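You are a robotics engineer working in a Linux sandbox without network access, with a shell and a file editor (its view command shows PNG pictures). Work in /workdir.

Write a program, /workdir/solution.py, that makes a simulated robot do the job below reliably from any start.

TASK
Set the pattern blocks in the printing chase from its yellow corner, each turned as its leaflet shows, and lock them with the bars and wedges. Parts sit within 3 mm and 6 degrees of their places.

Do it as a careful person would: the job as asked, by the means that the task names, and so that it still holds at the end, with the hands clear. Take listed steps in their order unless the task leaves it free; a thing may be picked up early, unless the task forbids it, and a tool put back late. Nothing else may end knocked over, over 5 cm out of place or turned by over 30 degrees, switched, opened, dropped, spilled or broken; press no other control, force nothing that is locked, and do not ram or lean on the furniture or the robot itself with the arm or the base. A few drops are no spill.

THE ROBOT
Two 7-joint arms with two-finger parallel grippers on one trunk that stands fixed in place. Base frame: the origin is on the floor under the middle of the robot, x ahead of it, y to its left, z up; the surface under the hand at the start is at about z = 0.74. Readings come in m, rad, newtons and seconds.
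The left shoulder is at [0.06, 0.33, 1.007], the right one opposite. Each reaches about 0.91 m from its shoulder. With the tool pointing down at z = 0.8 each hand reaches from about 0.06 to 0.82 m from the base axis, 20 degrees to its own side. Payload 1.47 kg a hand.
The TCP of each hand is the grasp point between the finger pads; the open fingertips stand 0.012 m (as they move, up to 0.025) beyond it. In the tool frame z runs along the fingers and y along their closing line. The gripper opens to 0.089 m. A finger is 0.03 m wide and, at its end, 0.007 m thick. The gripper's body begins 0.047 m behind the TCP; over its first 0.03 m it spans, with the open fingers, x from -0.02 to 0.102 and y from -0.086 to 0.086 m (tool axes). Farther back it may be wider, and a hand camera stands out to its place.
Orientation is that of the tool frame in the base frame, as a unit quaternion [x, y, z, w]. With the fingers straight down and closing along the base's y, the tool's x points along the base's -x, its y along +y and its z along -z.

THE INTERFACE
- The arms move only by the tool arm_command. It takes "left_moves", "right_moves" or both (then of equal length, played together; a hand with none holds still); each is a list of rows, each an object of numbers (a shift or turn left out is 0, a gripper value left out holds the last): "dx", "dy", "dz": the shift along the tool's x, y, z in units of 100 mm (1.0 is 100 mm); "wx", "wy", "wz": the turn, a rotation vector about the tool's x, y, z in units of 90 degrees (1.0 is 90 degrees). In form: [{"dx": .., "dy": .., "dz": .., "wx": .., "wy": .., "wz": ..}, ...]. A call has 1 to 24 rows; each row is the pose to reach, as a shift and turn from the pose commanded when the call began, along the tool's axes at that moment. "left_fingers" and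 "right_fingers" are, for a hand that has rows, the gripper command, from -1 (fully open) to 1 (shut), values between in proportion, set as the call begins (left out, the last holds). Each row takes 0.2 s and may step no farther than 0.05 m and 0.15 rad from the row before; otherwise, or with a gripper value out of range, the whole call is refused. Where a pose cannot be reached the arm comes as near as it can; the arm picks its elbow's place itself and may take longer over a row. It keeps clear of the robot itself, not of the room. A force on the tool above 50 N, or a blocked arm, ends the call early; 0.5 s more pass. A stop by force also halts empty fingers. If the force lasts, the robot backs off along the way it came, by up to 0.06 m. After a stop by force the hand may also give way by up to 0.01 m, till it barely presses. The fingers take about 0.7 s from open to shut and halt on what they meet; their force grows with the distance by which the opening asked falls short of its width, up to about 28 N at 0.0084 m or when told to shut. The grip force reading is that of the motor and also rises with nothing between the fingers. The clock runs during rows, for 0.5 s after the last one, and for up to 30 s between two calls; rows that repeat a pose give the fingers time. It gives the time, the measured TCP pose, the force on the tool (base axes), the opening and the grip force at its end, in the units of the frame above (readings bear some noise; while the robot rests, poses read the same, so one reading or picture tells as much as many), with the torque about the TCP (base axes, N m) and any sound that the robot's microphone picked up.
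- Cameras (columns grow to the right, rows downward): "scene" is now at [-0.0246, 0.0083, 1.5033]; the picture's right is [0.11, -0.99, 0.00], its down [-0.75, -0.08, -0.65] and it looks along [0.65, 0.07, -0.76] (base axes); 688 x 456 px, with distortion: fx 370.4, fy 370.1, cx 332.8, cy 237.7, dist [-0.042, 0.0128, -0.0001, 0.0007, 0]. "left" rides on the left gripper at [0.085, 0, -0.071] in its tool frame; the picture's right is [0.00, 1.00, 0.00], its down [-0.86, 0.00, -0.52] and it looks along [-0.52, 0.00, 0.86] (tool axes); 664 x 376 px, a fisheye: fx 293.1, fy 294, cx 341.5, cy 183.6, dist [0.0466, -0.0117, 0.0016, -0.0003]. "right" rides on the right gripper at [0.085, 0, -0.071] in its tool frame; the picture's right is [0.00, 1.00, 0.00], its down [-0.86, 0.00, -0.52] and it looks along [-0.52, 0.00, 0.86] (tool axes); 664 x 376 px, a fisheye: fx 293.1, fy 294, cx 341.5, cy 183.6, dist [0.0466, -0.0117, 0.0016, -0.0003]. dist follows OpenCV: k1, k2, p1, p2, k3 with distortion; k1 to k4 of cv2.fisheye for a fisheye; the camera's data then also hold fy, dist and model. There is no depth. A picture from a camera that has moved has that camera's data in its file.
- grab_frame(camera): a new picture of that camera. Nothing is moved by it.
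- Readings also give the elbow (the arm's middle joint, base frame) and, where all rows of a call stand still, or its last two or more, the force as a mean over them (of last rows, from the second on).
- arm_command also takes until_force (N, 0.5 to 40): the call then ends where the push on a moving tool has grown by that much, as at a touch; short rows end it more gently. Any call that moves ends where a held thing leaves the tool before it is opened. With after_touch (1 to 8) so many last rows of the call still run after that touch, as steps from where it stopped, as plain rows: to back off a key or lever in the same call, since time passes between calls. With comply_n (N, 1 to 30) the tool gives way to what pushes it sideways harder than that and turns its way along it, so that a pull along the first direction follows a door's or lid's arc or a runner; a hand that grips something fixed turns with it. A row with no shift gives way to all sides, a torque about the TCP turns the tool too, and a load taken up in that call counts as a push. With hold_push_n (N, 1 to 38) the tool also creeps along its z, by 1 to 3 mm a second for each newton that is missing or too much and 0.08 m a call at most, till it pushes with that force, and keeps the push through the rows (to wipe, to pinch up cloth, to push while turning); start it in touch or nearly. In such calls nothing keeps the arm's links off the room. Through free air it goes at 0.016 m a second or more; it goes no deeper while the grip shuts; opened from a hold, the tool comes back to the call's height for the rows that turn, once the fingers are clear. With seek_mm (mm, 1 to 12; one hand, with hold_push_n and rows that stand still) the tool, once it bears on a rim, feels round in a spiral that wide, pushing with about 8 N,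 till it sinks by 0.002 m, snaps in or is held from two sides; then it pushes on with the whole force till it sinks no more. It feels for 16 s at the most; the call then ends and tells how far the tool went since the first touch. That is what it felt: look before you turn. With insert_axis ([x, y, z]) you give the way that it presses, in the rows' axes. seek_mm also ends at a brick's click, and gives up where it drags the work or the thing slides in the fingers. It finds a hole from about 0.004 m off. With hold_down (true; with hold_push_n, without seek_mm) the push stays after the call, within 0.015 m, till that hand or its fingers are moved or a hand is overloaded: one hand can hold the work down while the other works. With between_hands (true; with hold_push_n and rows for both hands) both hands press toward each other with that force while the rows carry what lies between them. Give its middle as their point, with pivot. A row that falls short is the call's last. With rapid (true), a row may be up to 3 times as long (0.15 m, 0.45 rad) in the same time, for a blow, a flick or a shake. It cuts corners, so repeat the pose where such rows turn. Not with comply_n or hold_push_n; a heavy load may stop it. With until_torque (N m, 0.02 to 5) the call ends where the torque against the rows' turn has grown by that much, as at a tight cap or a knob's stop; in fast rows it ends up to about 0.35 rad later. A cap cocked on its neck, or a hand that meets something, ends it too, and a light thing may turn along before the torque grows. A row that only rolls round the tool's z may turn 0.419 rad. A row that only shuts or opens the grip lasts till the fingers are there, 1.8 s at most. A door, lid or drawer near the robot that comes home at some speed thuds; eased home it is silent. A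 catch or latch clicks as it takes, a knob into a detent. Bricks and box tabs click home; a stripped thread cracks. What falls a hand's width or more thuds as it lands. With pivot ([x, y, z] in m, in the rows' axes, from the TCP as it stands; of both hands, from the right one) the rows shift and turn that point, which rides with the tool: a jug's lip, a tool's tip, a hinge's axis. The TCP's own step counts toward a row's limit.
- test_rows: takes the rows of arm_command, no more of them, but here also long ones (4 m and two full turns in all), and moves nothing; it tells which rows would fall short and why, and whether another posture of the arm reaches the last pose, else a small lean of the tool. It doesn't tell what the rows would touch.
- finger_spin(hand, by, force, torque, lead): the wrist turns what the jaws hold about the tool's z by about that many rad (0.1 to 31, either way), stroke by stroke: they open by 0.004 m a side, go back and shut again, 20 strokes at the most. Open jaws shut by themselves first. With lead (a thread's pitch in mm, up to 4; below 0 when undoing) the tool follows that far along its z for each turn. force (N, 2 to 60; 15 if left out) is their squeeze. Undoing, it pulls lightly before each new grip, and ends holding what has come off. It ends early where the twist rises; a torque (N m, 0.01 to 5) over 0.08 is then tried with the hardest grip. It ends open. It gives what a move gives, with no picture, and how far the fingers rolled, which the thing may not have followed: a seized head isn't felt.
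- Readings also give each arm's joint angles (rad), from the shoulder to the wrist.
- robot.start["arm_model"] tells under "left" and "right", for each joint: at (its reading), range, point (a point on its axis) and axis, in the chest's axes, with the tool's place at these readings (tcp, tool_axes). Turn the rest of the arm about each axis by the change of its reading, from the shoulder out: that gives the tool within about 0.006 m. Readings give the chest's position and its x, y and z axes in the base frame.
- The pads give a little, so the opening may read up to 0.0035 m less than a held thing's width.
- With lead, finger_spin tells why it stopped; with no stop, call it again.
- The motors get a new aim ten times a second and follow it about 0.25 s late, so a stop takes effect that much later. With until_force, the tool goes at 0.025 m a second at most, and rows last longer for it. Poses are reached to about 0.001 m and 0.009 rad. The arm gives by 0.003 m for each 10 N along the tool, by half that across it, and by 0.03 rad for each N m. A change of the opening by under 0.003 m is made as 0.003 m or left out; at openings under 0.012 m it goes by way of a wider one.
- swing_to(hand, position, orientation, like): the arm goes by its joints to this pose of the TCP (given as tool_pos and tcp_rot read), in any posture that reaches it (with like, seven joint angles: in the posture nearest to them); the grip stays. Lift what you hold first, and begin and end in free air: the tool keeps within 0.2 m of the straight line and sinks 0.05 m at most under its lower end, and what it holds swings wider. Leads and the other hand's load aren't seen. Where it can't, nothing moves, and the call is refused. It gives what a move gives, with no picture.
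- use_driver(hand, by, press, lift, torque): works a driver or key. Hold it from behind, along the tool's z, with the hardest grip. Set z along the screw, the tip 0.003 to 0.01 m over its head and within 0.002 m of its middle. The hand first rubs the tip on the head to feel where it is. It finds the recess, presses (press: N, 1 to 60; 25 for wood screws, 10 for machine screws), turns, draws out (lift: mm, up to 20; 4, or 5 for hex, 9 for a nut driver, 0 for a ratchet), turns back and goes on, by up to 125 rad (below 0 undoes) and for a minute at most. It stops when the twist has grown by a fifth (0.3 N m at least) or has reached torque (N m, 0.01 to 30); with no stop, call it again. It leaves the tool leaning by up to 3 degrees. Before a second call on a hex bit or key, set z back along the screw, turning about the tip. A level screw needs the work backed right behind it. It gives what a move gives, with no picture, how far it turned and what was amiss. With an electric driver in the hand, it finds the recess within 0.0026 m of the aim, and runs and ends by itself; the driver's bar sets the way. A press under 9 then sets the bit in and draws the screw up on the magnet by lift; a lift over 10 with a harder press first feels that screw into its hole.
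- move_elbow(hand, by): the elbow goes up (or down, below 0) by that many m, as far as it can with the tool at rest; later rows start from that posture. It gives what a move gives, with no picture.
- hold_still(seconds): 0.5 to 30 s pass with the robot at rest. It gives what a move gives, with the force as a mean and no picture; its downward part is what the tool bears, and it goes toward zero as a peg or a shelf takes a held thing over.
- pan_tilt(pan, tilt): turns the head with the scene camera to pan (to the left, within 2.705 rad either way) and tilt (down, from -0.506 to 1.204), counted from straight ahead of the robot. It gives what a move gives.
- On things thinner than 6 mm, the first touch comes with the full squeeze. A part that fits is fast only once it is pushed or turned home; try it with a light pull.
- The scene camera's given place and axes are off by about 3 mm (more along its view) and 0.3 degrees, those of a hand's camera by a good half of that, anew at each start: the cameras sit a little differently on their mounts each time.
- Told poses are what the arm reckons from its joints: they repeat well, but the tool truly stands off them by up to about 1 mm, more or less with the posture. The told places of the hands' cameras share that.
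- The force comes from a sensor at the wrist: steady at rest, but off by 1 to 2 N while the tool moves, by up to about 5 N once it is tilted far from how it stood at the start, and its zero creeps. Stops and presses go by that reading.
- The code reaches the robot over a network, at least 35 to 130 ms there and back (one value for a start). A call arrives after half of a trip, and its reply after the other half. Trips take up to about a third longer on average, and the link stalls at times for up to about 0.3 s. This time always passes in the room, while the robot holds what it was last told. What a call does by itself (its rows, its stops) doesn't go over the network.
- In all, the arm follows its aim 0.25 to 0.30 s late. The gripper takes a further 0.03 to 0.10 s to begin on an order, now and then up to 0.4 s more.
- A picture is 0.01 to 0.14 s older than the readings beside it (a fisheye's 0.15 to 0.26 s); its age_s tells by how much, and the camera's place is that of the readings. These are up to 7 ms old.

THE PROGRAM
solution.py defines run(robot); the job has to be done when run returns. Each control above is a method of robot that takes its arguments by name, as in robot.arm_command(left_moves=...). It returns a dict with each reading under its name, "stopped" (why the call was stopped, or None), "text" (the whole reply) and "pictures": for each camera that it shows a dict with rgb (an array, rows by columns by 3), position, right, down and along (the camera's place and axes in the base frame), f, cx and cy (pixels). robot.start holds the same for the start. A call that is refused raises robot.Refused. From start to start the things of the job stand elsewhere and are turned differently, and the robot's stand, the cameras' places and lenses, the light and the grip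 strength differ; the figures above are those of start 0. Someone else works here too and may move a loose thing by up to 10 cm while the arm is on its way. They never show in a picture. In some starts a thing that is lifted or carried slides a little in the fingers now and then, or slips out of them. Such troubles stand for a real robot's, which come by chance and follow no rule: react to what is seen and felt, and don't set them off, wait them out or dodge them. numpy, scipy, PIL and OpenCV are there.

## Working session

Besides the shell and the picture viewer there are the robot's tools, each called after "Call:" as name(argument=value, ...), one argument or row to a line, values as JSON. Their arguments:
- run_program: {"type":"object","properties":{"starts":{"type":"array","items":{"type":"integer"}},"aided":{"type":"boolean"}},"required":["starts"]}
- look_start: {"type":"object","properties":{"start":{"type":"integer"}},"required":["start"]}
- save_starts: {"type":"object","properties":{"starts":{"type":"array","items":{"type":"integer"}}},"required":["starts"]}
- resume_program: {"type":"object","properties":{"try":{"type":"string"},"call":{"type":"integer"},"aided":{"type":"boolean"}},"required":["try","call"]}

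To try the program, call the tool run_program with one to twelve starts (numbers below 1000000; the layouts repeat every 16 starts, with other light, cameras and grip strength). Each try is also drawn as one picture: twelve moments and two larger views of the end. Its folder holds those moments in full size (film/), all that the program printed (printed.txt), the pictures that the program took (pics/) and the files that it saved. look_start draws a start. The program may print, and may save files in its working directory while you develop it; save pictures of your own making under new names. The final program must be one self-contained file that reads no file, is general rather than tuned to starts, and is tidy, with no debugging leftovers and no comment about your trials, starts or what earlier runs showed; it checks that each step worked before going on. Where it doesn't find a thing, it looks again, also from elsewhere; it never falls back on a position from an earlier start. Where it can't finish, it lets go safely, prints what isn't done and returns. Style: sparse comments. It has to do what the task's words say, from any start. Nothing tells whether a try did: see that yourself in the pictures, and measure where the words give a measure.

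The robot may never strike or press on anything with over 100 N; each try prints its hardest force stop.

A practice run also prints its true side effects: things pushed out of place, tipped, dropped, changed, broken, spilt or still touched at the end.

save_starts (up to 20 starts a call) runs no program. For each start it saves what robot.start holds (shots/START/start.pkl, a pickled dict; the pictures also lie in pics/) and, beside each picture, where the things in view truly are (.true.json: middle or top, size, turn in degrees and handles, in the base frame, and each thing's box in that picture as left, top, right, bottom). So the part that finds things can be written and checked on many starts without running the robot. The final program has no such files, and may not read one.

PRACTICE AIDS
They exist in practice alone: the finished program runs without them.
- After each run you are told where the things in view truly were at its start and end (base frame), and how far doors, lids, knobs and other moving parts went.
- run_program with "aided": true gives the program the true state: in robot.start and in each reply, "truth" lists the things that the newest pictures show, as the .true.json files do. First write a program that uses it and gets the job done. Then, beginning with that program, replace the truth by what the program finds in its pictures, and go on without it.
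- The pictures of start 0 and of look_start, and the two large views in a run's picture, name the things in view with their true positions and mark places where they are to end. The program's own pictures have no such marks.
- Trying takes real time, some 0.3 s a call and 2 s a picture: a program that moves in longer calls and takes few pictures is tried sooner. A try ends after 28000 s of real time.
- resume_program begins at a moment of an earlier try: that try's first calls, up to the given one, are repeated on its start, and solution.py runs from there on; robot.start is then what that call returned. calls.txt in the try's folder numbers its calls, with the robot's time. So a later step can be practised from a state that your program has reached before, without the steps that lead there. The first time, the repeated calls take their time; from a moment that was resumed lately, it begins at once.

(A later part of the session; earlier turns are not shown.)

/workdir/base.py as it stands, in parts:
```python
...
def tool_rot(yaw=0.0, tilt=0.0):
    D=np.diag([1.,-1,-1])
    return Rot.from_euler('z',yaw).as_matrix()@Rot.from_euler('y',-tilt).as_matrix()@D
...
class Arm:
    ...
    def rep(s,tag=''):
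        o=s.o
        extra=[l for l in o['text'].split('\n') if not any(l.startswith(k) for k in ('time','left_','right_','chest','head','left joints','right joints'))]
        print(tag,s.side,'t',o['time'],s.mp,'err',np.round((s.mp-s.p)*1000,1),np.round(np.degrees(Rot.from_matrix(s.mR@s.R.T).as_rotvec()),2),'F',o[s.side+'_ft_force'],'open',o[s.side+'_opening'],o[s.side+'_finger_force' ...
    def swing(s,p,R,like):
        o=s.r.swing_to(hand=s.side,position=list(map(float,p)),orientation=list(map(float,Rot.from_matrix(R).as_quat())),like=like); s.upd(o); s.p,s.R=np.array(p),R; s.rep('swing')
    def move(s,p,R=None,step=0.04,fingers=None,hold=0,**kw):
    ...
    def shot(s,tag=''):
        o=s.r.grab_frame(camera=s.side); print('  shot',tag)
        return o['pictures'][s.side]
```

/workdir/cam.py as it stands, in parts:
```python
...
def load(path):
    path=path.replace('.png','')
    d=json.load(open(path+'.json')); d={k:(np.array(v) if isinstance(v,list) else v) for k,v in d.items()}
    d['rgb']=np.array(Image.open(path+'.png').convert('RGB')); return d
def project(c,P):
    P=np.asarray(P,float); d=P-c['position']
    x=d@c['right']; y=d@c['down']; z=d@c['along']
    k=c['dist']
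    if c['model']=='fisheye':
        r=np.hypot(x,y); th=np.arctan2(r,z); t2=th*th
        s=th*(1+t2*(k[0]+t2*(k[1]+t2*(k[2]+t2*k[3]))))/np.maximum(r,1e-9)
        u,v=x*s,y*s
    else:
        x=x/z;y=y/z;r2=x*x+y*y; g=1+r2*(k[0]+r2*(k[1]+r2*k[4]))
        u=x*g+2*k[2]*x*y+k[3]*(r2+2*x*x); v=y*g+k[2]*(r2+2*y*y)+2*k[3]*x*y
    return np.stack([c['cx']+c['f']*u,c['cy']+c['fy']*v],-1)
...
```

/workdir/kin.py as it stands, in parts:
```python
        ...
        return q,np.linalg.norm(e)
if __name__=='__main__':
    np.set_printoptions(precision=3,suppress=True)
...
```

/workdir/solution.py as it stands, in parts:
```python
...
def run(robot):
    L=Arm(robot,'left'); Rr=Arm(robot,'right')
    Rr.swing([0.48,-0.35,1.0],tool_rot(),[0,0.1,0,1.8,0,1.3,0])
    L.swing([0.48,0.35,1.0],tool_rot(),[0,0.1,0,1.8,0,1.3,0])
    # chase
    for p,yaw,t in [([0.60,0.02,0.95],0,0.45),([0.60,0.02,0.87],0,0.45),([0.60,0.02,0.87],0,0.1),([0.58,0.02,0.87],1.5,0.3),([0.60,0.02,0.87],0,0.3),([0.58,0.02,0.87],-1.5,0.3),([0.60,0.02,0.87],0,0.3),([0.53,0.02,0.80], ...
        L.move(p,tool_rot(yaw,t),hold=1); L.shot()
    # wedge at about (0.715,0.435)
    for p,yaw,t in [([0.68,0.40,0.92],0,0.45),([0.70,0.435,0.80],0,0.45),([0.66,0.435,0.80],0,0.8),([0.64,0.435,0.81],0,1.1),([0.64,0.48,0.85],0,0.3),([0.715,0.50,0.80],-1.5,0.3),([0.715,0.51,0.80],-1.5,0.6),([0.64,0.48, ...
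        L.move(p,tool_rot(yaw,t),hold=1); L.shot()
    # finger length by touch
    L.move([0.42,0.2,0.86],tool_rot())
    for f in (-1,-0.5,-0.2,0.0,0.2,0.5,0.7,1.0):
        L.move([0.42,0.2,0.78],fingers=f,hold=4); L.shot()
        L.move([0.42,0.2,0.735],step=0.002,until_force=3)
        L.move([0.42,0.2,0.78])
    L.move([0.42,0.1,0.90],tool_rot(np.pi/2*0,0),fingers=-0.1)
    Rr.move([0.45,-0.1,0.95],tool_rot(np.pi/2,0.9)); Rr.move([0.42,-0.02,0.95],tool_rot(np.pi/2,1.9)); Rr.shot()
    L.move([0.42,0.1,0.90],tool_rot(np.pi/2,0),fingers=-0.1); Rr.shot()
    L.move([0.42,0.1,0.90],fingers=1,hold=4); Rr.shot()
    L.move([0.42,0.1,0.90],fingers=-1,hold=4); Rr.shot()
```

View /workdir/v/a.png

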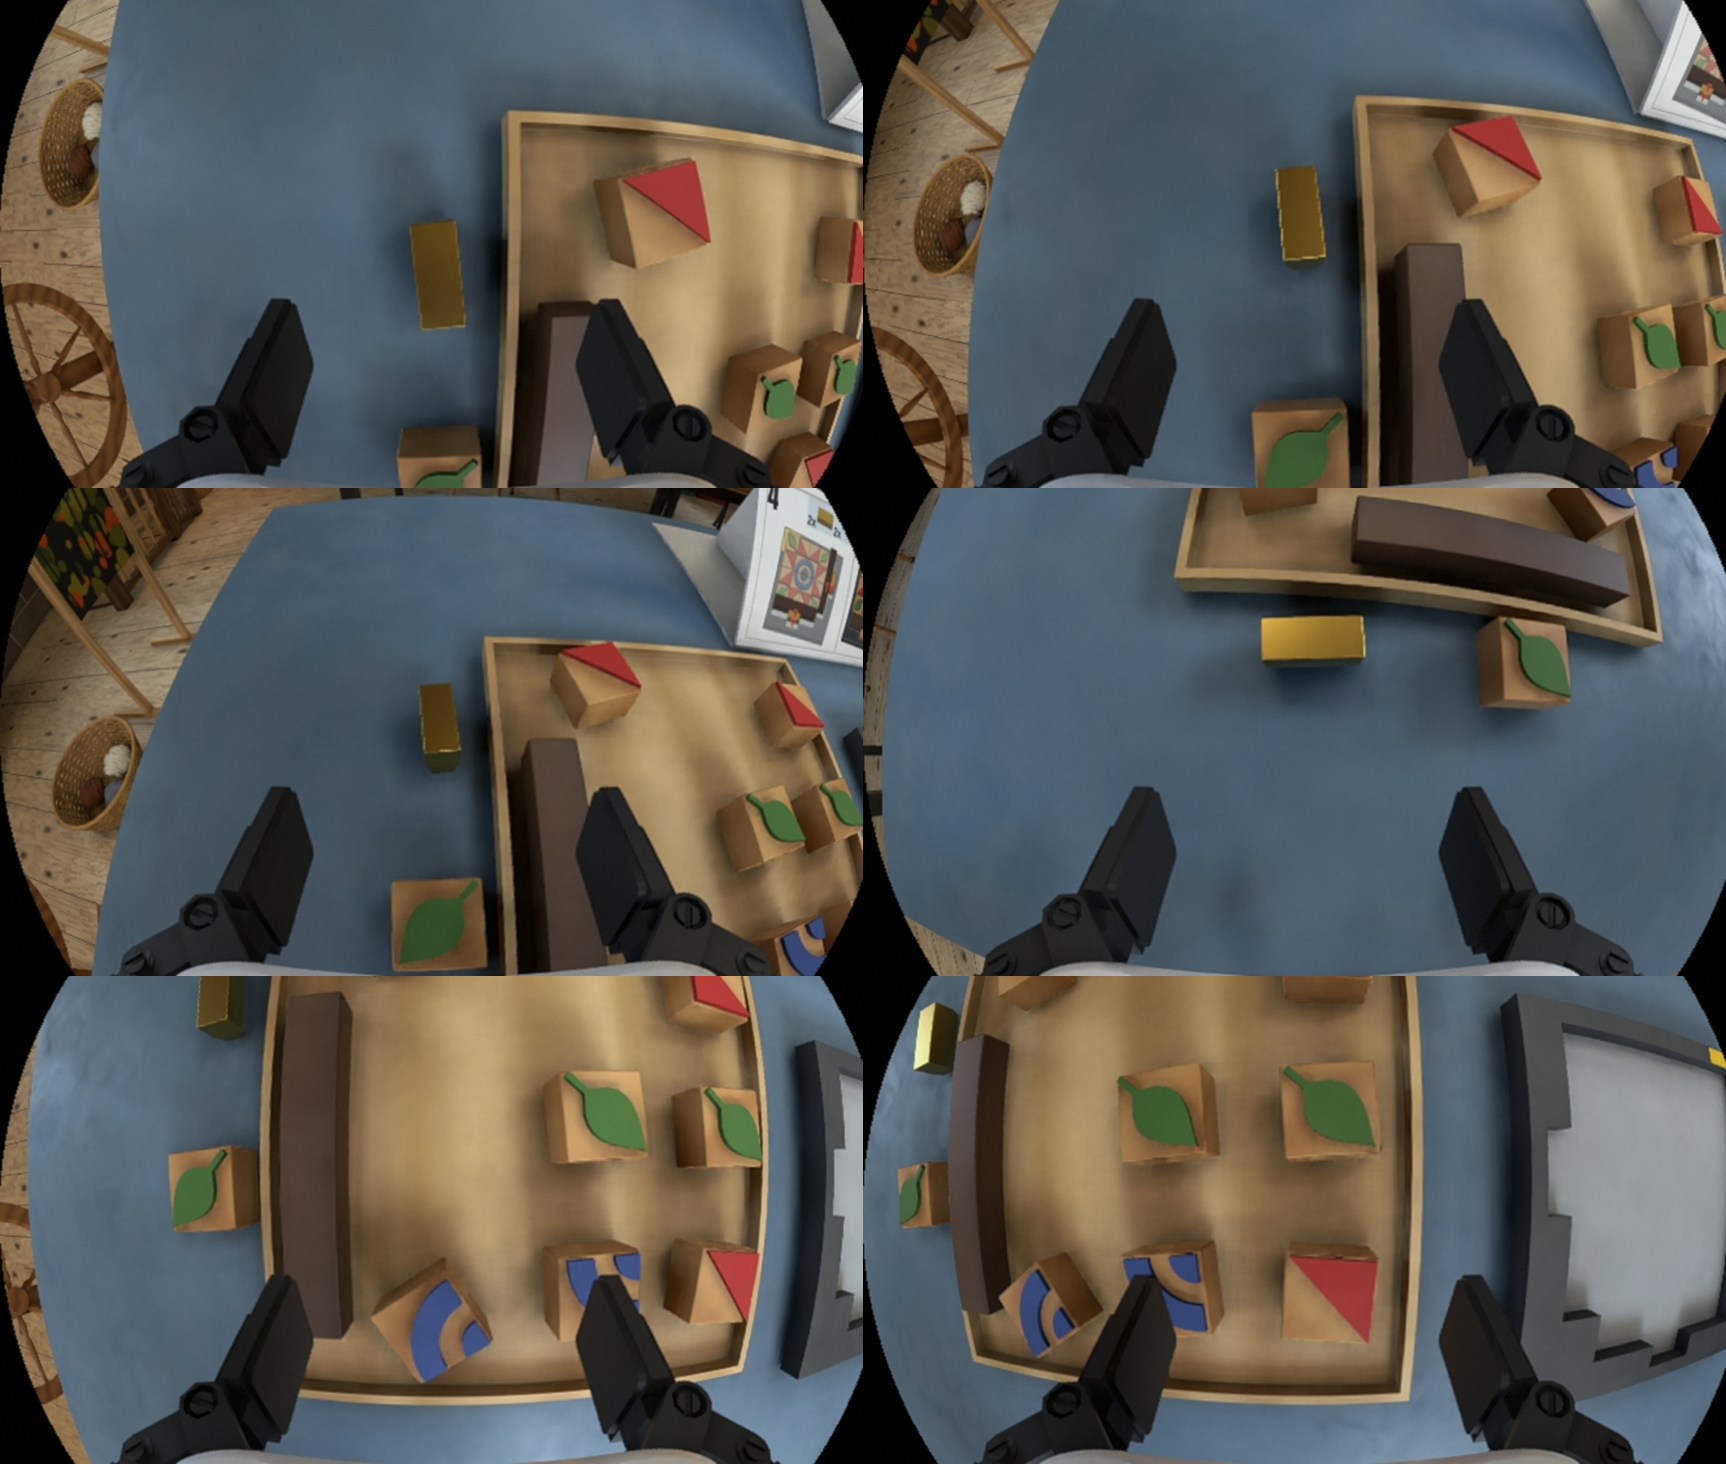

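View /workdir/v/b.png

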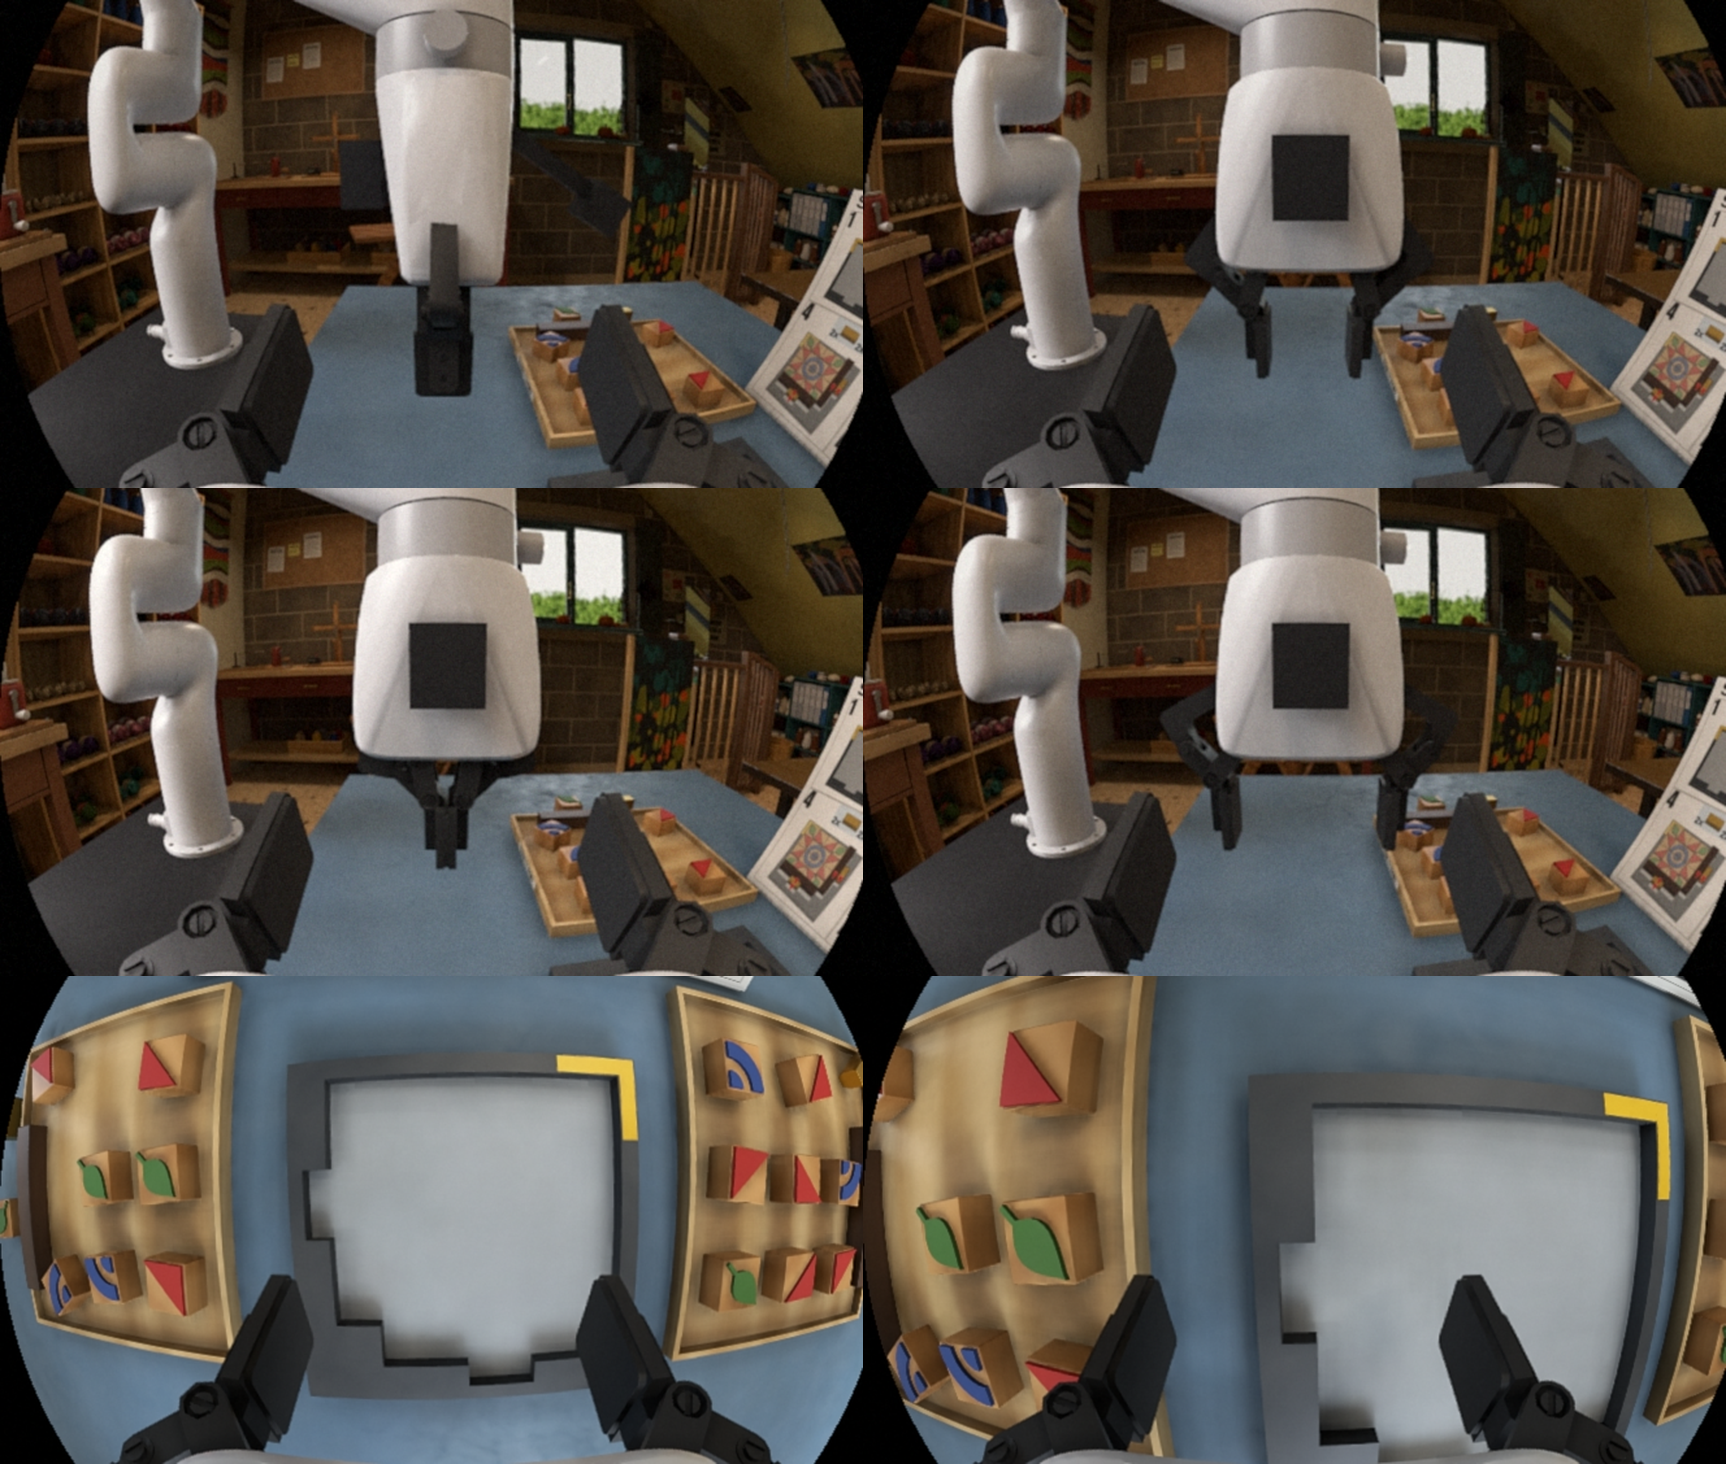

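```bash
cd /workdir; cat > metro.py <<'E'
from cam import *
from scipy.optimize import least_squares
from scipy.spatial.transform import Rotation as Rot
from scipy.ndimage import map_coordinates
def mount(c,m):
    c=dict(c); R=np.stack([c['right'],c['down'],c['along']],1)
    c['position']=c['position']+R@m[:3]; R=R@Rot.from_rotvec(m[3:6]).as_matrix()
    c['right'],c['down'],c['along']=R.T; return c
def finger_mask(c):
    m=np.zeros(c['rgb'].shape[:2],np.uint8)
    cv2.fillPoly(m,[np.array([[203,224],[230,224],[248,280],[225,345],[225,376],[80,376],[85,345],[160,295]]),np.array([[452,224],[482,224],[525,295],[600,345],[600,376],[460,376],[460,345],[436,280]]),np.array([[0,358],[664,358],[664,376],[0,376]])],1)
    yy,xx=np.mgrid[:376,:664]; m[np.hypot(xx-c['cx'],yy-c['cy'])>310]=1
    return m
def sample(segs,n):
    t=(np.arange(n)+.5)/n*0.8+0.1
    segs=np.array(segs); P=segs[:,None,0]+(segs[:,None,1]-segs[:,None,0])*t[None,:,None]
    D=np.repeat((segs[:,1]-segs[:,0])[:,None],n,1); return P.reshape(-1,3),D.reshape(-1,3)
def find(c,P,D,w,mask,thr=4):
    uv=project(c,P); t=project(c,P+D/np.linalg.norm(D,axis=1)[:,None]*1e-4)-uv; t/=np.linalg.norm(t,axis=1)[:,None]
    n=np.stack([-t[:,1],t[:,0]],1); s=np.arange(-w-1,w+1.01,0.5)
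    img=c['rgb'].astype(float)
    prof=0
    for o in (-2,-1,0,1,2):
        q=uv[:,None]+s[None,:,None]*n[:,None]+o*t[:,None]
        prof=prof+np.stack([map_coordinates(img[...,k],[q[...,1],q[...,0]],order=3,mode='nearest') for k in range(3)],-1)/5
    g=np.linalg.norm(prof[:,2:]-prof[:,:-2],axis=2); ss=s[1:-1]
    k=g[:,1:-1].argmax(1)+1; i=np.arange(len(k)); a,b,cc=g[i,k-1],g[i,k],g[i,k+1]
    off=ss[k]+0.5*np.clip(0.5*(a-cc)/(a-2*b+cc-1e-9),-1,1)
    ok=(b>thr)&(b>=a)&(b>=cc)&(uv[:,0]>3)&(uv[:,0]<660)&(uv[:,1]>3)&(uv[:,1]<372)
    ok&=mask[np.clip(uv[:,1].astype(int),0,375),np.clip(uv[:,0].astype(int),0,663)]==0
    return uv+off[:,None]*n,n,ok
def place(P,x,y,a):
    R=Rot.from_euler('z',a).as_matrix(); return np.asarray(P)@R.T+[x,y,0]
def fit(cs,model,par,free,m,freem,ws=(4,3,2,1.5),n=8,thr=4,pick=None):
    for w in ws:
        obs=[]
        for c in cs:
            cc=mount(c,m); segs=model(par,cc); P,D=sample([s for s,v in segs],n); vis=np.repeat([v for s,v in segs],n)
            q,nn,ok=find(cc,P,D,w,finger_mask(c),thr); obs.append((q,nn,ok&vis))
        def res(x):
            p=dict(par); p.update(zip(free,x)); mm=m.copy()
            if freem: mm=x[len(free):]
            r=[]
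            for c,(q,nn,ok) in zip(cs,obs):
                cc=mount(c,mm); P,D=sample([s for s,v in model(p,cc)],n); r.append(((project(cc,P)-q)*nn).sum(1)[ok])
            return np.concatenate(r)
        x0=np.r_[[par[k] for k in free],m if freem else []]
        o=least_squares(res,x0,loss='soft_l1',f_scale=0.3,x_scale=1e-3)
        par=dict(par); par.update(zip(free,o.x))
        if freem: m=o.x[len(free):]
        print(w,len(o.fun),np.median(np.abs(o.fun)).round(3),{k:round(float(par[k])*1000,2) for k in free},np.round(m*1000,2))
    return par,m
def draw(c,m,model,par,sc=4,pad=15):
    cc=mount(c,m); segs=model(par,cc); im=cv2.resize(c['rgb'],None,fx=sc,fy=sc,interpolation=cv2.INTER_CUBIC)
    allp=[]
    for s,v in segs:
        s=np.array(s); uv=project(cc,s[0]+(s[1]-s[0])*np.linspace(0,1,12)[:,None]); allp.append(uv)
        if v:
            for q in (uv+.5)*sc-.5: cv2.circle(im,(int(round(q[0])),int(round(q[1]))),1,(255,0,255),-1)
    a=np.concatenate(allp); lo=np.maximum((a.min(0)-pad)*sc,0).astype(int); hi=((a.max(0)+pad)*sc).astype(int)
    return im[lo[1]:hi[1],lo[0]:hi[0]]
def chase(p,c):
    o,w,a,b,p1,p2,k=[p[n] for n in 'o w a b p1 p2 k'.split()]
    outer=[(-o,o),(-o,-o),(o,-o),(o,o)]
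    inner=[(-w,w),(a,w),(a,p1),(b,p1),(b,p2),(a,p2),(a,-k),(k,-k),(k,-a),(-p2,-a),(-p2,-b),(-p1,-b),(-p1,-a),(-w,-a)]
    segs=[]
    for poly,zb in ((outer,0.74),(inner,p['zf'])):
        for i in range(len(poly)):
            A=place([list(poly[i])+[p['zt']],list(poly[(i+1)%len(poly)])+[p['zt']]],p['x'],p['y'],p['yaw'])
            d=A[1]-A[0]; nrm=np.array([d[1],-d[0],0]); nrm/=np.linalg.norm(nrm)
            f=nrm@(c['position']-A[0])
            segs.append((A,f<0 or f>0.04))
            B=A.copy(); B[:,2]=zb
            segs.append((B,f>0.04 and poly is inner and np.linalg.norm(d)>0.1))
    return segs
if __name__=='__main__':
    cs=[load(f'runs/004_start0/pics/{n}_left') for n in '005 007 010 012 015 017 020 022 024 026 029'.split()]
    par=dict(x=.614,y=.005,yaw=np.radians(-179),o=.104,w=.092,a=.081,b=.096,p1=.04,p2=0,k=.053,zt=.76,zf=.744)
    par,m=fit(cs,chase,par,['x','y','yaw'],np.zeros(6),True,ws=(6,4))
    par,m=fit(cs,chase,par,list(par),m,True,ws=(3,2,1.5,1.5))
    import pickle; pickle.dump((par,m),open('v/chase.pkl','wb'))
    Image.fromarray(draw(cs[7],m,chase,par,3)).save('v/a.png')
E
time python3 metro.py
```

```text
6 1291 1.102 {'x': 613.64, 'y': 4.99, 'yaw': -3122.79} [ 1.44 -0.51 -2.17 -4.31 -3.81  5.45]
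4 1272 0.894 {'x': 613.6, 'y': 5.34, 'yaw': -3119.04} [ 0.88 -0.75 -1.82 -5.6  -1.59  3.34]
3 1257 0.271 {'x': 613.12, 'y': 5.92, 'yaw': -3115.37, 'o': 103.96, 'w': 92.25, 'a': 79.98, 'b': 94.53, 'p1': 39.95, 'p2': -0.66, 'k': 52.97, 'zt': 760.44, 'zf': 748.24} [ 0.41  0.54 -1.41 -0.84  0.79  0.14]
2 1307 0.235 {'x': 613.01, 'y': 5.96, 'yaw': -3115.42, 'o': 103.93, 'w': 92.16, 'a': 80.04, 'b': 94.49, 'p1': 39.93, 'p2': -0.71, 'k': 53.02, 'zt': 760.37, 'zf': 748.72} [ 0.29  0.82 -1.21 -0.04  1.12  0.03]
1.5 1294 0.212 {'x': 613.0, 'y': 5.98, 'yaw': -3115.11, 'o': 103.94, 'w': 92.16, 'a': 80.07, 'b': 94.52, 'p1': 39.96, 'p2': -0.71, 'k': 53.07, 'zt': 760.38, 'zf': 748.76} [ 0.16  0.83 -1.21 -0.13  1.6  -0.19]
1.5 1292 0.213 {'x': 613.0, 'y': 5.98, 'yaw': -3115.12, 'o': 103.94, 'w': 92.16, 'a': 80.07, 'b': 94.52, 'p1': 39.96, 'p2': -0.71, 'k': 53.07, 'zt': 760.39, 'zf': 748.77} [ 0.15  0.83 -1.22 -0.13  1.63 -0.17]
real	0m7.872s
user	0m9.959s
sys	0m0.152s
```

```bash
cd /workdir; cat > metro2.py <<'E'
from metro import *
import pickle
_,m=pickle.load(open('v/chase.pkl','rb'))
L=lambda s:[load(f'runs/004_start0/pics/{n}_left') for n in s.split()]
def box(p,c):
    l,w,z1,z0=p['l']/2,p['w']/2,p['z1'],p['z0']; wb=p.get('wb',p['w'])/2; lb=p.get('lb',p['l'])/2
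    sg=[(-1,-1),(1,-1),(1,1),(-1,1)]
    T=place([(a*l,b*w,z1) for a,b in sg],p['x'],p['y'],p['yaw']); B=place([(a*lb,b*wb,z0) for a,b in sg],p['x'],p['y'],p['yaw'])
    f=[]
    for i in range(4):
        n=np.cross(B[(i+1)%4]-B[i],T[i]-B[i]); n/=np.linalg.norm(n); f.append(n@(c['position']-T[i]))
    segs=[]
    for i in range(4):
        j=(i+1)%4
        segs.append(([T[i],T[j]],f[i]<0 or f[i]>0.02)); segs.append(([B[i],B[j]],f[i]>0.02 and p.get('bot',1)>0)); segs.append(([T[j],B[j]],f[i]*f[j]<0 and max(f[i],f[j])>0.02))
    return segs
def tile(ims,path,nc=4):
    h=max(i.shape[0] for i in ims); w=max(i.shape[1] for i in ims)
    W=np.zeros((h*((len(ims)+nc-1)//nc),w*nc,3),np.uint8)
    for k,i in enumerate(ims): W[(k//nc)*h:(k//nc)*h+i.shape[0],(k%nc)*w:(k%nc)*w+i.shape[1]]=i
    Image.fromarray(W).save(path)
if __name__=='__main__':
    cs=L('031 033 036 038 040 043 045 047 050 052')
    c=mount(cs[1],m); P=onz(c,np.array([[410,226],[455,220],[466,326],[422,330]])/1.3,0.765); print(P)
    d=P[0]+P[1]-P[2]-P[3]
    par=dict(x=P[:,0].mean(),y=P[:,1].mean(),yaw=np.arctan2(d[1],d[0]),l=.039,w=.016,z1=.765,z0=.74,wb=.014,lb=.039,bot=0)
    par,_=fit(cs,box,par,['x','y','yaw','l','w','z1'],m,False,ws=(6,4,3,2,1.5))
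    par['bot']=1
    par,_=fit(cs,box,par,['x','y','yaw','l','w','z1','wb','lb'],m,False,ws=(3,2,1.5))
    tile([draw(c,m,box,par,5,8) for c in cs[1:]],'v/a.png',3)
    c=mount(cs[9],m); P=onz(c,np.array([[288,995-976],[345,993-976],[343,1338-976],[283,1335-976]])/1.3,0.77); print(P)
    d=P[0]+P[1]-P[2]-P[3]
    par=dict(x=P[:,0].mean(),y=P[:,1].mean(),yaw=np.arctan2(d[1],d[0]),l=.144,w=.026,z1=.77,z0=.746,bot=0)
    par,_=fit(cs,box,par,['x','y','yaw','l','w','z1'],m,False,ws=(6,4,3,2,1.5))
    par=dict(x=.622,y=.438,yaw=np.radians(93),l=.036,w=.036,z1=.766,z0=.74,bot=1)
    par,_=fit(cs,box,par,['x','y','yaw','l','w','z1','z0'],m,False,ws=(4,3,2,1.5))
E
python3 metro2.py
```

```text
[[0.73631397 0.44695393 0.765     ]
 [0.73838562 0.43077841 0.765     ]
 [0.69899971 0.42666204 0.765     ]
 [0.69749586 0.44312659 0.765     ]]
6 374 0.598 {'x': 717.1, 'y': 437.56, 'yaw': 84.49, 'l': 39.86, 'w': 16.91, 'z1': 763.6} [ 0.15  0.83 -1.22 -0.13  1.63 -0.17]
4 371 0.573 {'x': 717.17, 'y': 437.54, 'yaw': 89.75, 'l': 39.83, 'w': 16.91, 'z1': 763.53} [ 0.15  0.83 -1.22 -0.13  1.63 -0.17]
3 370 0.558 {'x': 717.15, 'y': 437.53, 'yaw': 90.94, 'l': 39.89, 'w': 16.93, 'z1': 763.52} [ 0.15  0.83 -1.22 -0.13  1.63 -0.17]
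2 363 0.531 {'x': 717.16, 'y': 437.53, 'yaw': 91.98, 'l': 39.89, 'w': 16.93, 'z1': 763.47} [ 0.15  0.83 -1.22 -0.13  1.63 -0.17]
1.5 348 0.491 {'x': 717.15, 'y': 437.51, 'yaw': 92.51, 'l': 39.98, 'w': 17.0, 'z1': 763.45} [ 0.15  0.83 -1.22 -0.13  1.63 -0.17]
3 415 0.604 {'x': 717.18, 'y': 437.53, 'yaw': 91.24, 'l': 39.86, 'w': 16.95, 'z1': 763.47, 'wb': 12.47, 'lb': 40.09} [ 0.15  0.83 -1.22 -0.13  1.63 -0.17]
2 362 0.596 {'x': 717.14, 'y': 437.6, 'yaw': 96.27, 'l': 39.96, 'w': 16.99, 'z1': 763.45, 'wb': 12.63, 'lb': 40.11} [ 0.15  0.83 -1.22 -0.13  1.63 -0.17]
1.5 346 0.531 {'x': 717.11, 'y': 437.58, 'yaw': 95.96, 'l': 40.04, 'w': 17.07, 'z1': 763.45, 'wb': 12.78, 'lb': 40.03} [ 0.15  0.83 -1.22 -0.13  1.63 -0.17]
[[0.70178957 0.39461482 0.77      ]
 [0.69979431 0.36984151 0.77      ]
 [0.56097029 0.37112417 0.77      ]
 [0.56050837 0.3976964  0.77      ]]
6 260 0.458 {'x': 630.78, 'y': 383.99, 'yaw': -3.24, 'l': 142.75, 'w': 23.31, 'z1': 768.74} [ 0.15  0.83 -1.22 -0.13  1.63 -0.17]
4 265 0.387 {'x': 630.71, 'y': 383.94, 'yaw': -3.61, 'l': 142.89, 'w': 23.2, 'z1': 768.53} [ 0.15  0.83 -1.22 -0.13  1.63 -0.17]
3 265 0.392 {'x': 630.71, 'y': 383.94, 'yaw': -3.61, 'l': 142.89, 'w': 23.2, 'z1': 768.53} [ 0.15  0.83 -1.22 -0.13  1.63 -0.17]
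2 260 0.378 {'x': 630.7, 'y': 383.92, 'yaw': -3.92, 'l': 142.91, 'w': 23.17, 'z1': 768.51} [ 0.15  0.83 -1.22 -0.13  1.63 -0.17]
1.5 261 0.374 {'x': 630.7, 'y': 383.92, 'yaw': -3.92, 'l': 142.91, 'w': 23.17, 'z1': 768.5} [ 0.15  0.83 -1.22 -0.13  1.63 -0.17]
4 494 0.456 {'x': 621.21, 'y': 437.31, 'yaw': 1611.97, 'l': 35.6, 'w': 34.81, 'z1': 765.16, 'z0': 740.02} [ 0.15  0.83 -1.22 -0.13  1.63 -0.17]
3 513 0.418 {'x': 621.19, 'y': 437.27, 'yaw': 1609.04, 'l': 35.53, 'w': 34.87, 'z1': 765.18, 'z0': 740.03} [ 0.15  0.83 -1.22 -0.13  1.63 -0.17]
2 514 0.39 {'x': 621.16, 'y': 437.26, 'yaw': 1609.88, 'l': 35.52, 'w': 34.95, 'z1': 765.22, 'z0': 740.07} [ 0.15  0.83 -1.22 -0.13  1.63 -0.17]
1.5 505 0.36 {'x': 621.13, 'y': 437.24, 'yaw': 1610.14, 'l': 35.52, 'w': 34.99, 'z1': 765.2, 'z0': 740.03} [ 0.15  0.83 -1.22 -0.13  1.63 -0.17]
```

View /workdir/v/a.png

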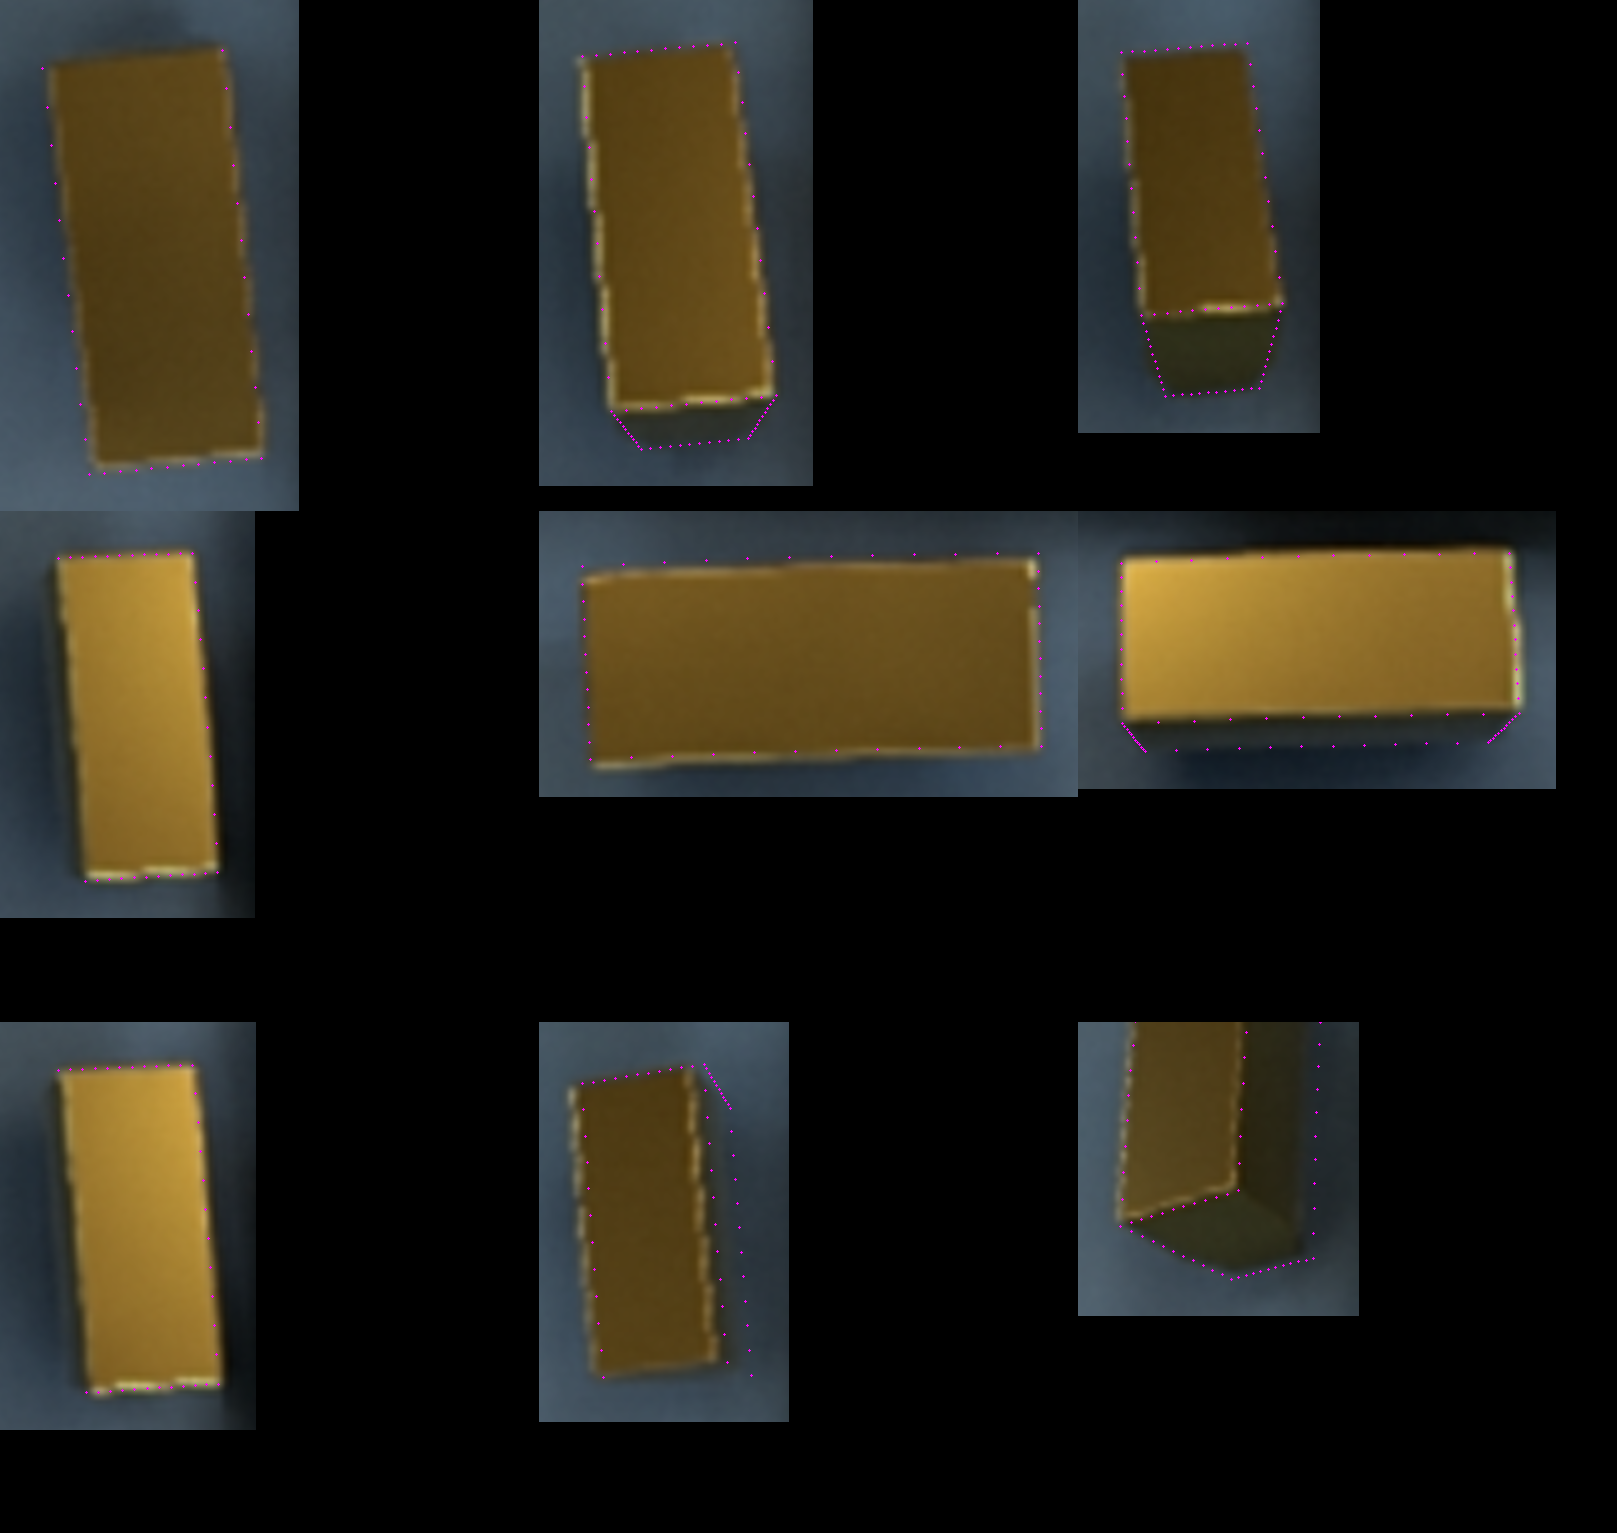

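```bash
cd /workdir; sed -i "s/o\['stopped'\],extra)/(o['stopped'] or '')[:70],[e[:150] for e in extra if not e.startswith('stopped')])/; s/,'q',o\[s.side+'_joint angles'\]//" base.py; cat > ex3.py <<'E'
def g(w): return float(np.clip(1-2*w/0.0888,-1,1))
def run(robot):
    t0=time.time()
    L=Arm(robot,'left'); Rr=Arm(robot,'right')
    Rr.swing([0.48,-0.35,1.0],tool_rot(),[0,0.1,0,1.8,0,1.3,0])
    L.swing([0.48,0.35,1.0],tool_rot(),[0,0.1,0,1.8,0,1.3,0])
    def touch(x,y,z,tag,yaw=0):
        L.move([x,y,0.82],tool_rot(yaw),fingers=g(0.013)); L.move([x,y,z+0.032])
        L.move([x,y,z+0.018],step=0.001,until_force=2.5); print('TOUCH',tag,L.mp[2]-0.0254); L.move([x,y,0.82])
    touch(0.48,0.25,0.74,'table'); touch(0.60,0.02,0.748,'floor'); touch(0.535,0.082,0.76,'wall'); touch(0.66,0.335,0.746,'trayfloor'); touch(0.64,0.157,0.757,'rim'); touch(0.578,0.2,0.774,'motif'); touch(0.63,0.384,0.768,'bar')
    # bar width
    L.move([0.6307,0.384,0.82],tool_rot(0),fingers=g(0.04),hold=2); L.move([0.6307,0.384,0.785],until_force=5); L.move(L.p,fingers=1,hold=5); L.shot(); L.move(L.p,fingers=g(0.04),hold=3); L.move([0.6307,0.384,0.83])
    L.move([0.578,0.2,0.83],tool_rot(np.radians(-4)),fingers=g(0.05),hold=2); L.move([0.578,0.2,0.785],until_force=5); L.move(L.p,fingers=1,hold=5); L.shot(); L.move(L.p,fingers=g(0.04),hold=3); L.shot(); L.move([0.578,0.2,0.83])
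    # wedge
    R=tool_rot(0.094,0.2); top=np.array([0.7171,0.4375,0.7555]); p=top-R[:,2]*0.025
    L.move(p+[0,0,0.05],R,fingers=g(0.03),hold=2); L.move(p,until_force=5); L.move(L.p,fingers=1,hold=5); L.move(p+[0,0,0.06]); L.shot()
    L.move([0.42,0.1,0.90],tool_rot(0,0))
    Rr.move([0.45,-0.1,0.95],tool_rot(np.pi/2,0.9)); Rr.move([0.42,0.05,0.83],tool_rot(np.pi/2,1.3)); Rr.move([0.42,0.03,0.83],tool_rot(np.pi/2,1.3)) if False else None; Rr.shot()
E
python3 - <<E
import re
s=open('/workdir/ex3.py').read()
i=s.index("    Rr.move([0.45,-0.1,0.95]")
s=s[:i]+'''    Rr.move([0.45,-0.15,0.95],tool_rot(np.pi/2,0.9)); Rr.move([0.42,-0.02,0.87],tool_rot(np.pi/2,1.2)); Rr.shot()
    L.move([0.42,0.1,0.95],tool_rot(0,0)); Rr.move([0.42,0.04,0.86],tool_rot(np.pi/2,1.75)); Rr.shot()
    L.move([0.42,0.1,0.95],tool_rot(np.pi/2,0)); Rr.shot()
    Rr.move([0.42,-0.1,0.9],tool_rot(np.pi/2,1.5)); Rr.move([0.45,-0.3,0.95],tool_rot(0,0))
    L.move([0.42,0.25,0.85],tool_rot(0,0.2)); L.move([0.42,0.25,0.785]); L.move([0.42,0.25,0.77],step=0.001,until_force=3); L.move(L.p,fingers=g(0.05),hold=3); L.move([0.42,0.25,0.85]); L.shot()
    touch(0.425,0.25,0.764,'wedge')
    L.move([0.425,0.25,0.82],tool_rot(np.pi/2),fingers=g(0.06),hold=2); L.move([0.425,0.25,0.778],until_force=5); L.move(L.p,fingers=1,hold=5); L.shot(); L.move(L.p,fingers=g(0.06),hold=3); L.move([0.425,0.25,0.83])
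    # push chase
    L.move([0.62,0.0,0.83],tool_rot(0),fingers=1); L.move([0.62,-0.07,0.83]); L.move([0.62,-0.07,0.777]); L.move([0.62,-0.09,0.777],step=0.001,until_force=3)
    for k in range(5): L.move(L.p+[0,-0.0007,0],hold=2)
    L.move(L.p+[0,0.01,0]); L.move(L.p+[0,0,0.06]); print(time.time()-t0)
'''
open('/workdir/ex3.py','w').write(s)
E
cat base.py ex3.py > solution.py
```

```text
(no output)
```

Call:
run_program(
  starts=[0],
  aided=true,
)

```text
start 0: the program ran to its end; ended at 136 s after 86 calls; force stops 0; side effects: none; picture: runs/005_start0/film.png
truly, at the start (base frame, m): printing chase middle [0.614, 0.005, 0.75], turned -179.0 degrees; leaf block middle [0.652, 0.2, 0.76], turned -176.0 degrees; point block middle [0.652, -0.246, 0.76], turned -89.0 degrees; point block middle [0.579, -0.246, 0.76], turned 3.0 degrees; leaf block middle [0.652, 0.266, 0.76], turned -175.0 degrees; point block middle [0.652, -0.18, 0.76], turned 176.0 degrees; ring block middle [0.567, 0.334, 0.76], turned 34.0 degrees; ring block middle [0.579, 0.266, 0.76], turned 95.0 degrees; point block middle [0.579, -0.312, 0.76], turned -176.0 degrees; point block middle [0.725, 0.2, 0.76], turned -92.0 degrees; ring block middle [0.725, -0.18, 0.76], turned -90.0 degrees; ring block middle [0.652, -0.312, 0.76], turned 178.0 degrees; point block middle [0.743, 0.35, 0.76], turned 106.0 degrees; leaf block middle [0.623, 0.437, 0.754], turned 93.0 degrees; point block middle [0.579, 0.2, 0.76], turned 86.0 degrees; point block middle [0.73, -0.262, 0.76], turned 16.0 degrees
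truly, at the end (base frame, m): printing chase middle [0.614, 0.005, 0.75], turned -179.0 degrees; leaf block middle [0.652, 0.2, 0.76], turned -176.0 degrees; point block middle [0.652, -0.246, 0.76], turned -89.0 degrees; point block middle [0.579, -0.246, 0.76], turned 3.0 degrees; leaf block middle [0.652, 0.266, 0.76], turned -175.0 degrees; point block middle [0.652, -0.18, 0.76], turned 176.0 degrees; ring block middle [0.567, 0.334, 0.76], turned 34.0 degrees; ring block middle [0.579, 0.266, 0.76], turned 95.0 degrees; point block middle [0.579, -0.312, 0.76], turned -176.0 degrees; point block middle [0.725, 0.2, 0.76], turned -92.0 degrees; ring block middle [0.725, -0.18, 0.76], turned -90.0 degrees; ring block middle [0.652, -0.312, 0.76], turned 178.0 degrees; point block middle [0.743, 0.35, 0.76], turned 106.0 degrees; point block middle [0.579, 0.2, 0.76], turned 86.0 degrees; point block middle [0.73, -0.262, 0.76], turned 16.0 degrees; leaf block middle [0.579, -0.18, 0.76], turned -179.0 degrees
0.1, 0.4, 0.3] open 0.0504 0.2  []
  shot 
 left t 104.9 [0.4249 0.2506 0.8203] err [-0.1  0.6  0.3] [ 0.    0.   -0.34] F [0.2, 0.0, -0.1] open 0.0123 0.0  []
 left t 105.7 [0.4252 0.2503 0.7961] err [0.2 0.3 0.1] [ 0.    0.   -0.34] F [0.3, -0.2, 0.2] open 0.0123 0.1  []
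 left t 108.1 [0.4251 0.2505 0.789 ] err [0.1 0.5 7. ] [ 0.    0.   -0.34] F [0.1, 0.1, 0.5] open 0.0123 0.0 stopped in row 10 (left hand): the force on the tool changed by as muc []
TOUCH wedge 0.7636000000000001
 left t 108.9 [0.4246 0.2499 0.8197] err [-0.4 -0.1 -0.3] [-0.   -0.11  0.  ] F [0.3, 0.0, 0.1] open 0.0123 0.0  []
 left t 112.3 [0.4248 0.25   0.8198] err [-0.2  0.  -0.2] [ 0.16 -0.    0.16] F [0.4, 0.0, -0.1] open 0.0599 0.1  []
 left t 114.6 [0.4246 0.2498 0.7782] err [-0.4 -0.2  0.2] [0.08 0.08 0.16] F [0.3, 0.0, 0.2] open 0.0599 0.0  []
 left t 116.8 [0.4247 0.2498 0.7782] err [-0.3 -0.2  0.2] [ 0.16 -0.    0.16] F [0.0, 0.2, 0.3] open 0.04 27.8  []
  shot 
 left t 118.4 [0.4247 0.2498 0.7782] err [-0.3 -0.2  0.2] [ 0.16 -0.    0.16] F [0.2, 0.0, 0.2] open 0.0605 0.0  []
 left t 119.4 [0.425  0.25   0.8308] err [0.  0.  0.8] [ 0.08 -0.08  0.16] F [0.4, 0.0, -0.1] open 0.0605 0.0  []
 left t 122.4 [ 0.6202 -0.      0.8304] err [ 0.2 -0.   0.4] [0.11 0.11 0.11] F [0.2, 0.0, 0.0] open 0.0 20.9  []
 left t 123.3 [ 0.6202 -0.0693  0.8303] err [0.2 0.7 0.3] [0.11 0.11 0.34] F [0.2, 0.0, 0.4] open 0.0 20.9  []
 left t 124.3 [ 0.6203 -0.0696  0.7779] err [0.3 0.4 0.9] [0.   0.11 0.23] F [0.5, 0.1, 0.1] open 0.0 20.3  []
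 left t 127.6 [ 0.6202 -0.0796  0.7776] err [ 0.2 10.4  0.6] [0.   0.11 0.23] F [0.1, 0.5, 0.4] open 0.0 20.5 stopped in row 13 (left hand): the force on the tool changed by as muc []
 left t 128.7 [ 0.6202 -0.0797  0.7776] err [0.  0.6 0. ] [0.11 0.   0.11] F [-0.8, 2.4, 0.6] open 0.0 20.2  []
 left t 129.9 [ 0.6202 -0.0797  0.7776] err [0.  1.3 0. ] [0.11 0.   0.11] F [-0.8, 2.5, 0.9] open 0.0 20.6  []
 left t 131.1 [ 0.6202 -0.0798  0.7776] err [0.  1.9 0. ] [0.34 0.   0.23] F [-1.8, 4.3, 1.5] open 0.0 21.0  []
 left t 132.5 [ 0.6202 -0.0799  0.7776] err [0.  2.5 0. ] [0.46 0.12 0.23] F [-3.2, 6.1, 2.3] open 0.0 20.0  []
 left t 133.7 [ 0.6202 -0.0799  0.7776] err [0.  3.2 0. ] [0.46 0.12 0.23] F [-3.5, 6.3, 2.2] open 0.0 20.4  []
 left t 134.6 [ 0.6202 -0.0731  0.7778] err [0.  0.  0.2] [0. 0. 0.] F [0.0, 0.2, -0.1] open 0.0 20.2  []
 left t 135.7 [ 0.6198 -0.0734  0.8373] err [-0.4 -0.3 -0.3] [0. 0. 0.] F [0.3, 0.0, 0.3] open 0.0 20.5  []
157.58808946609497
```

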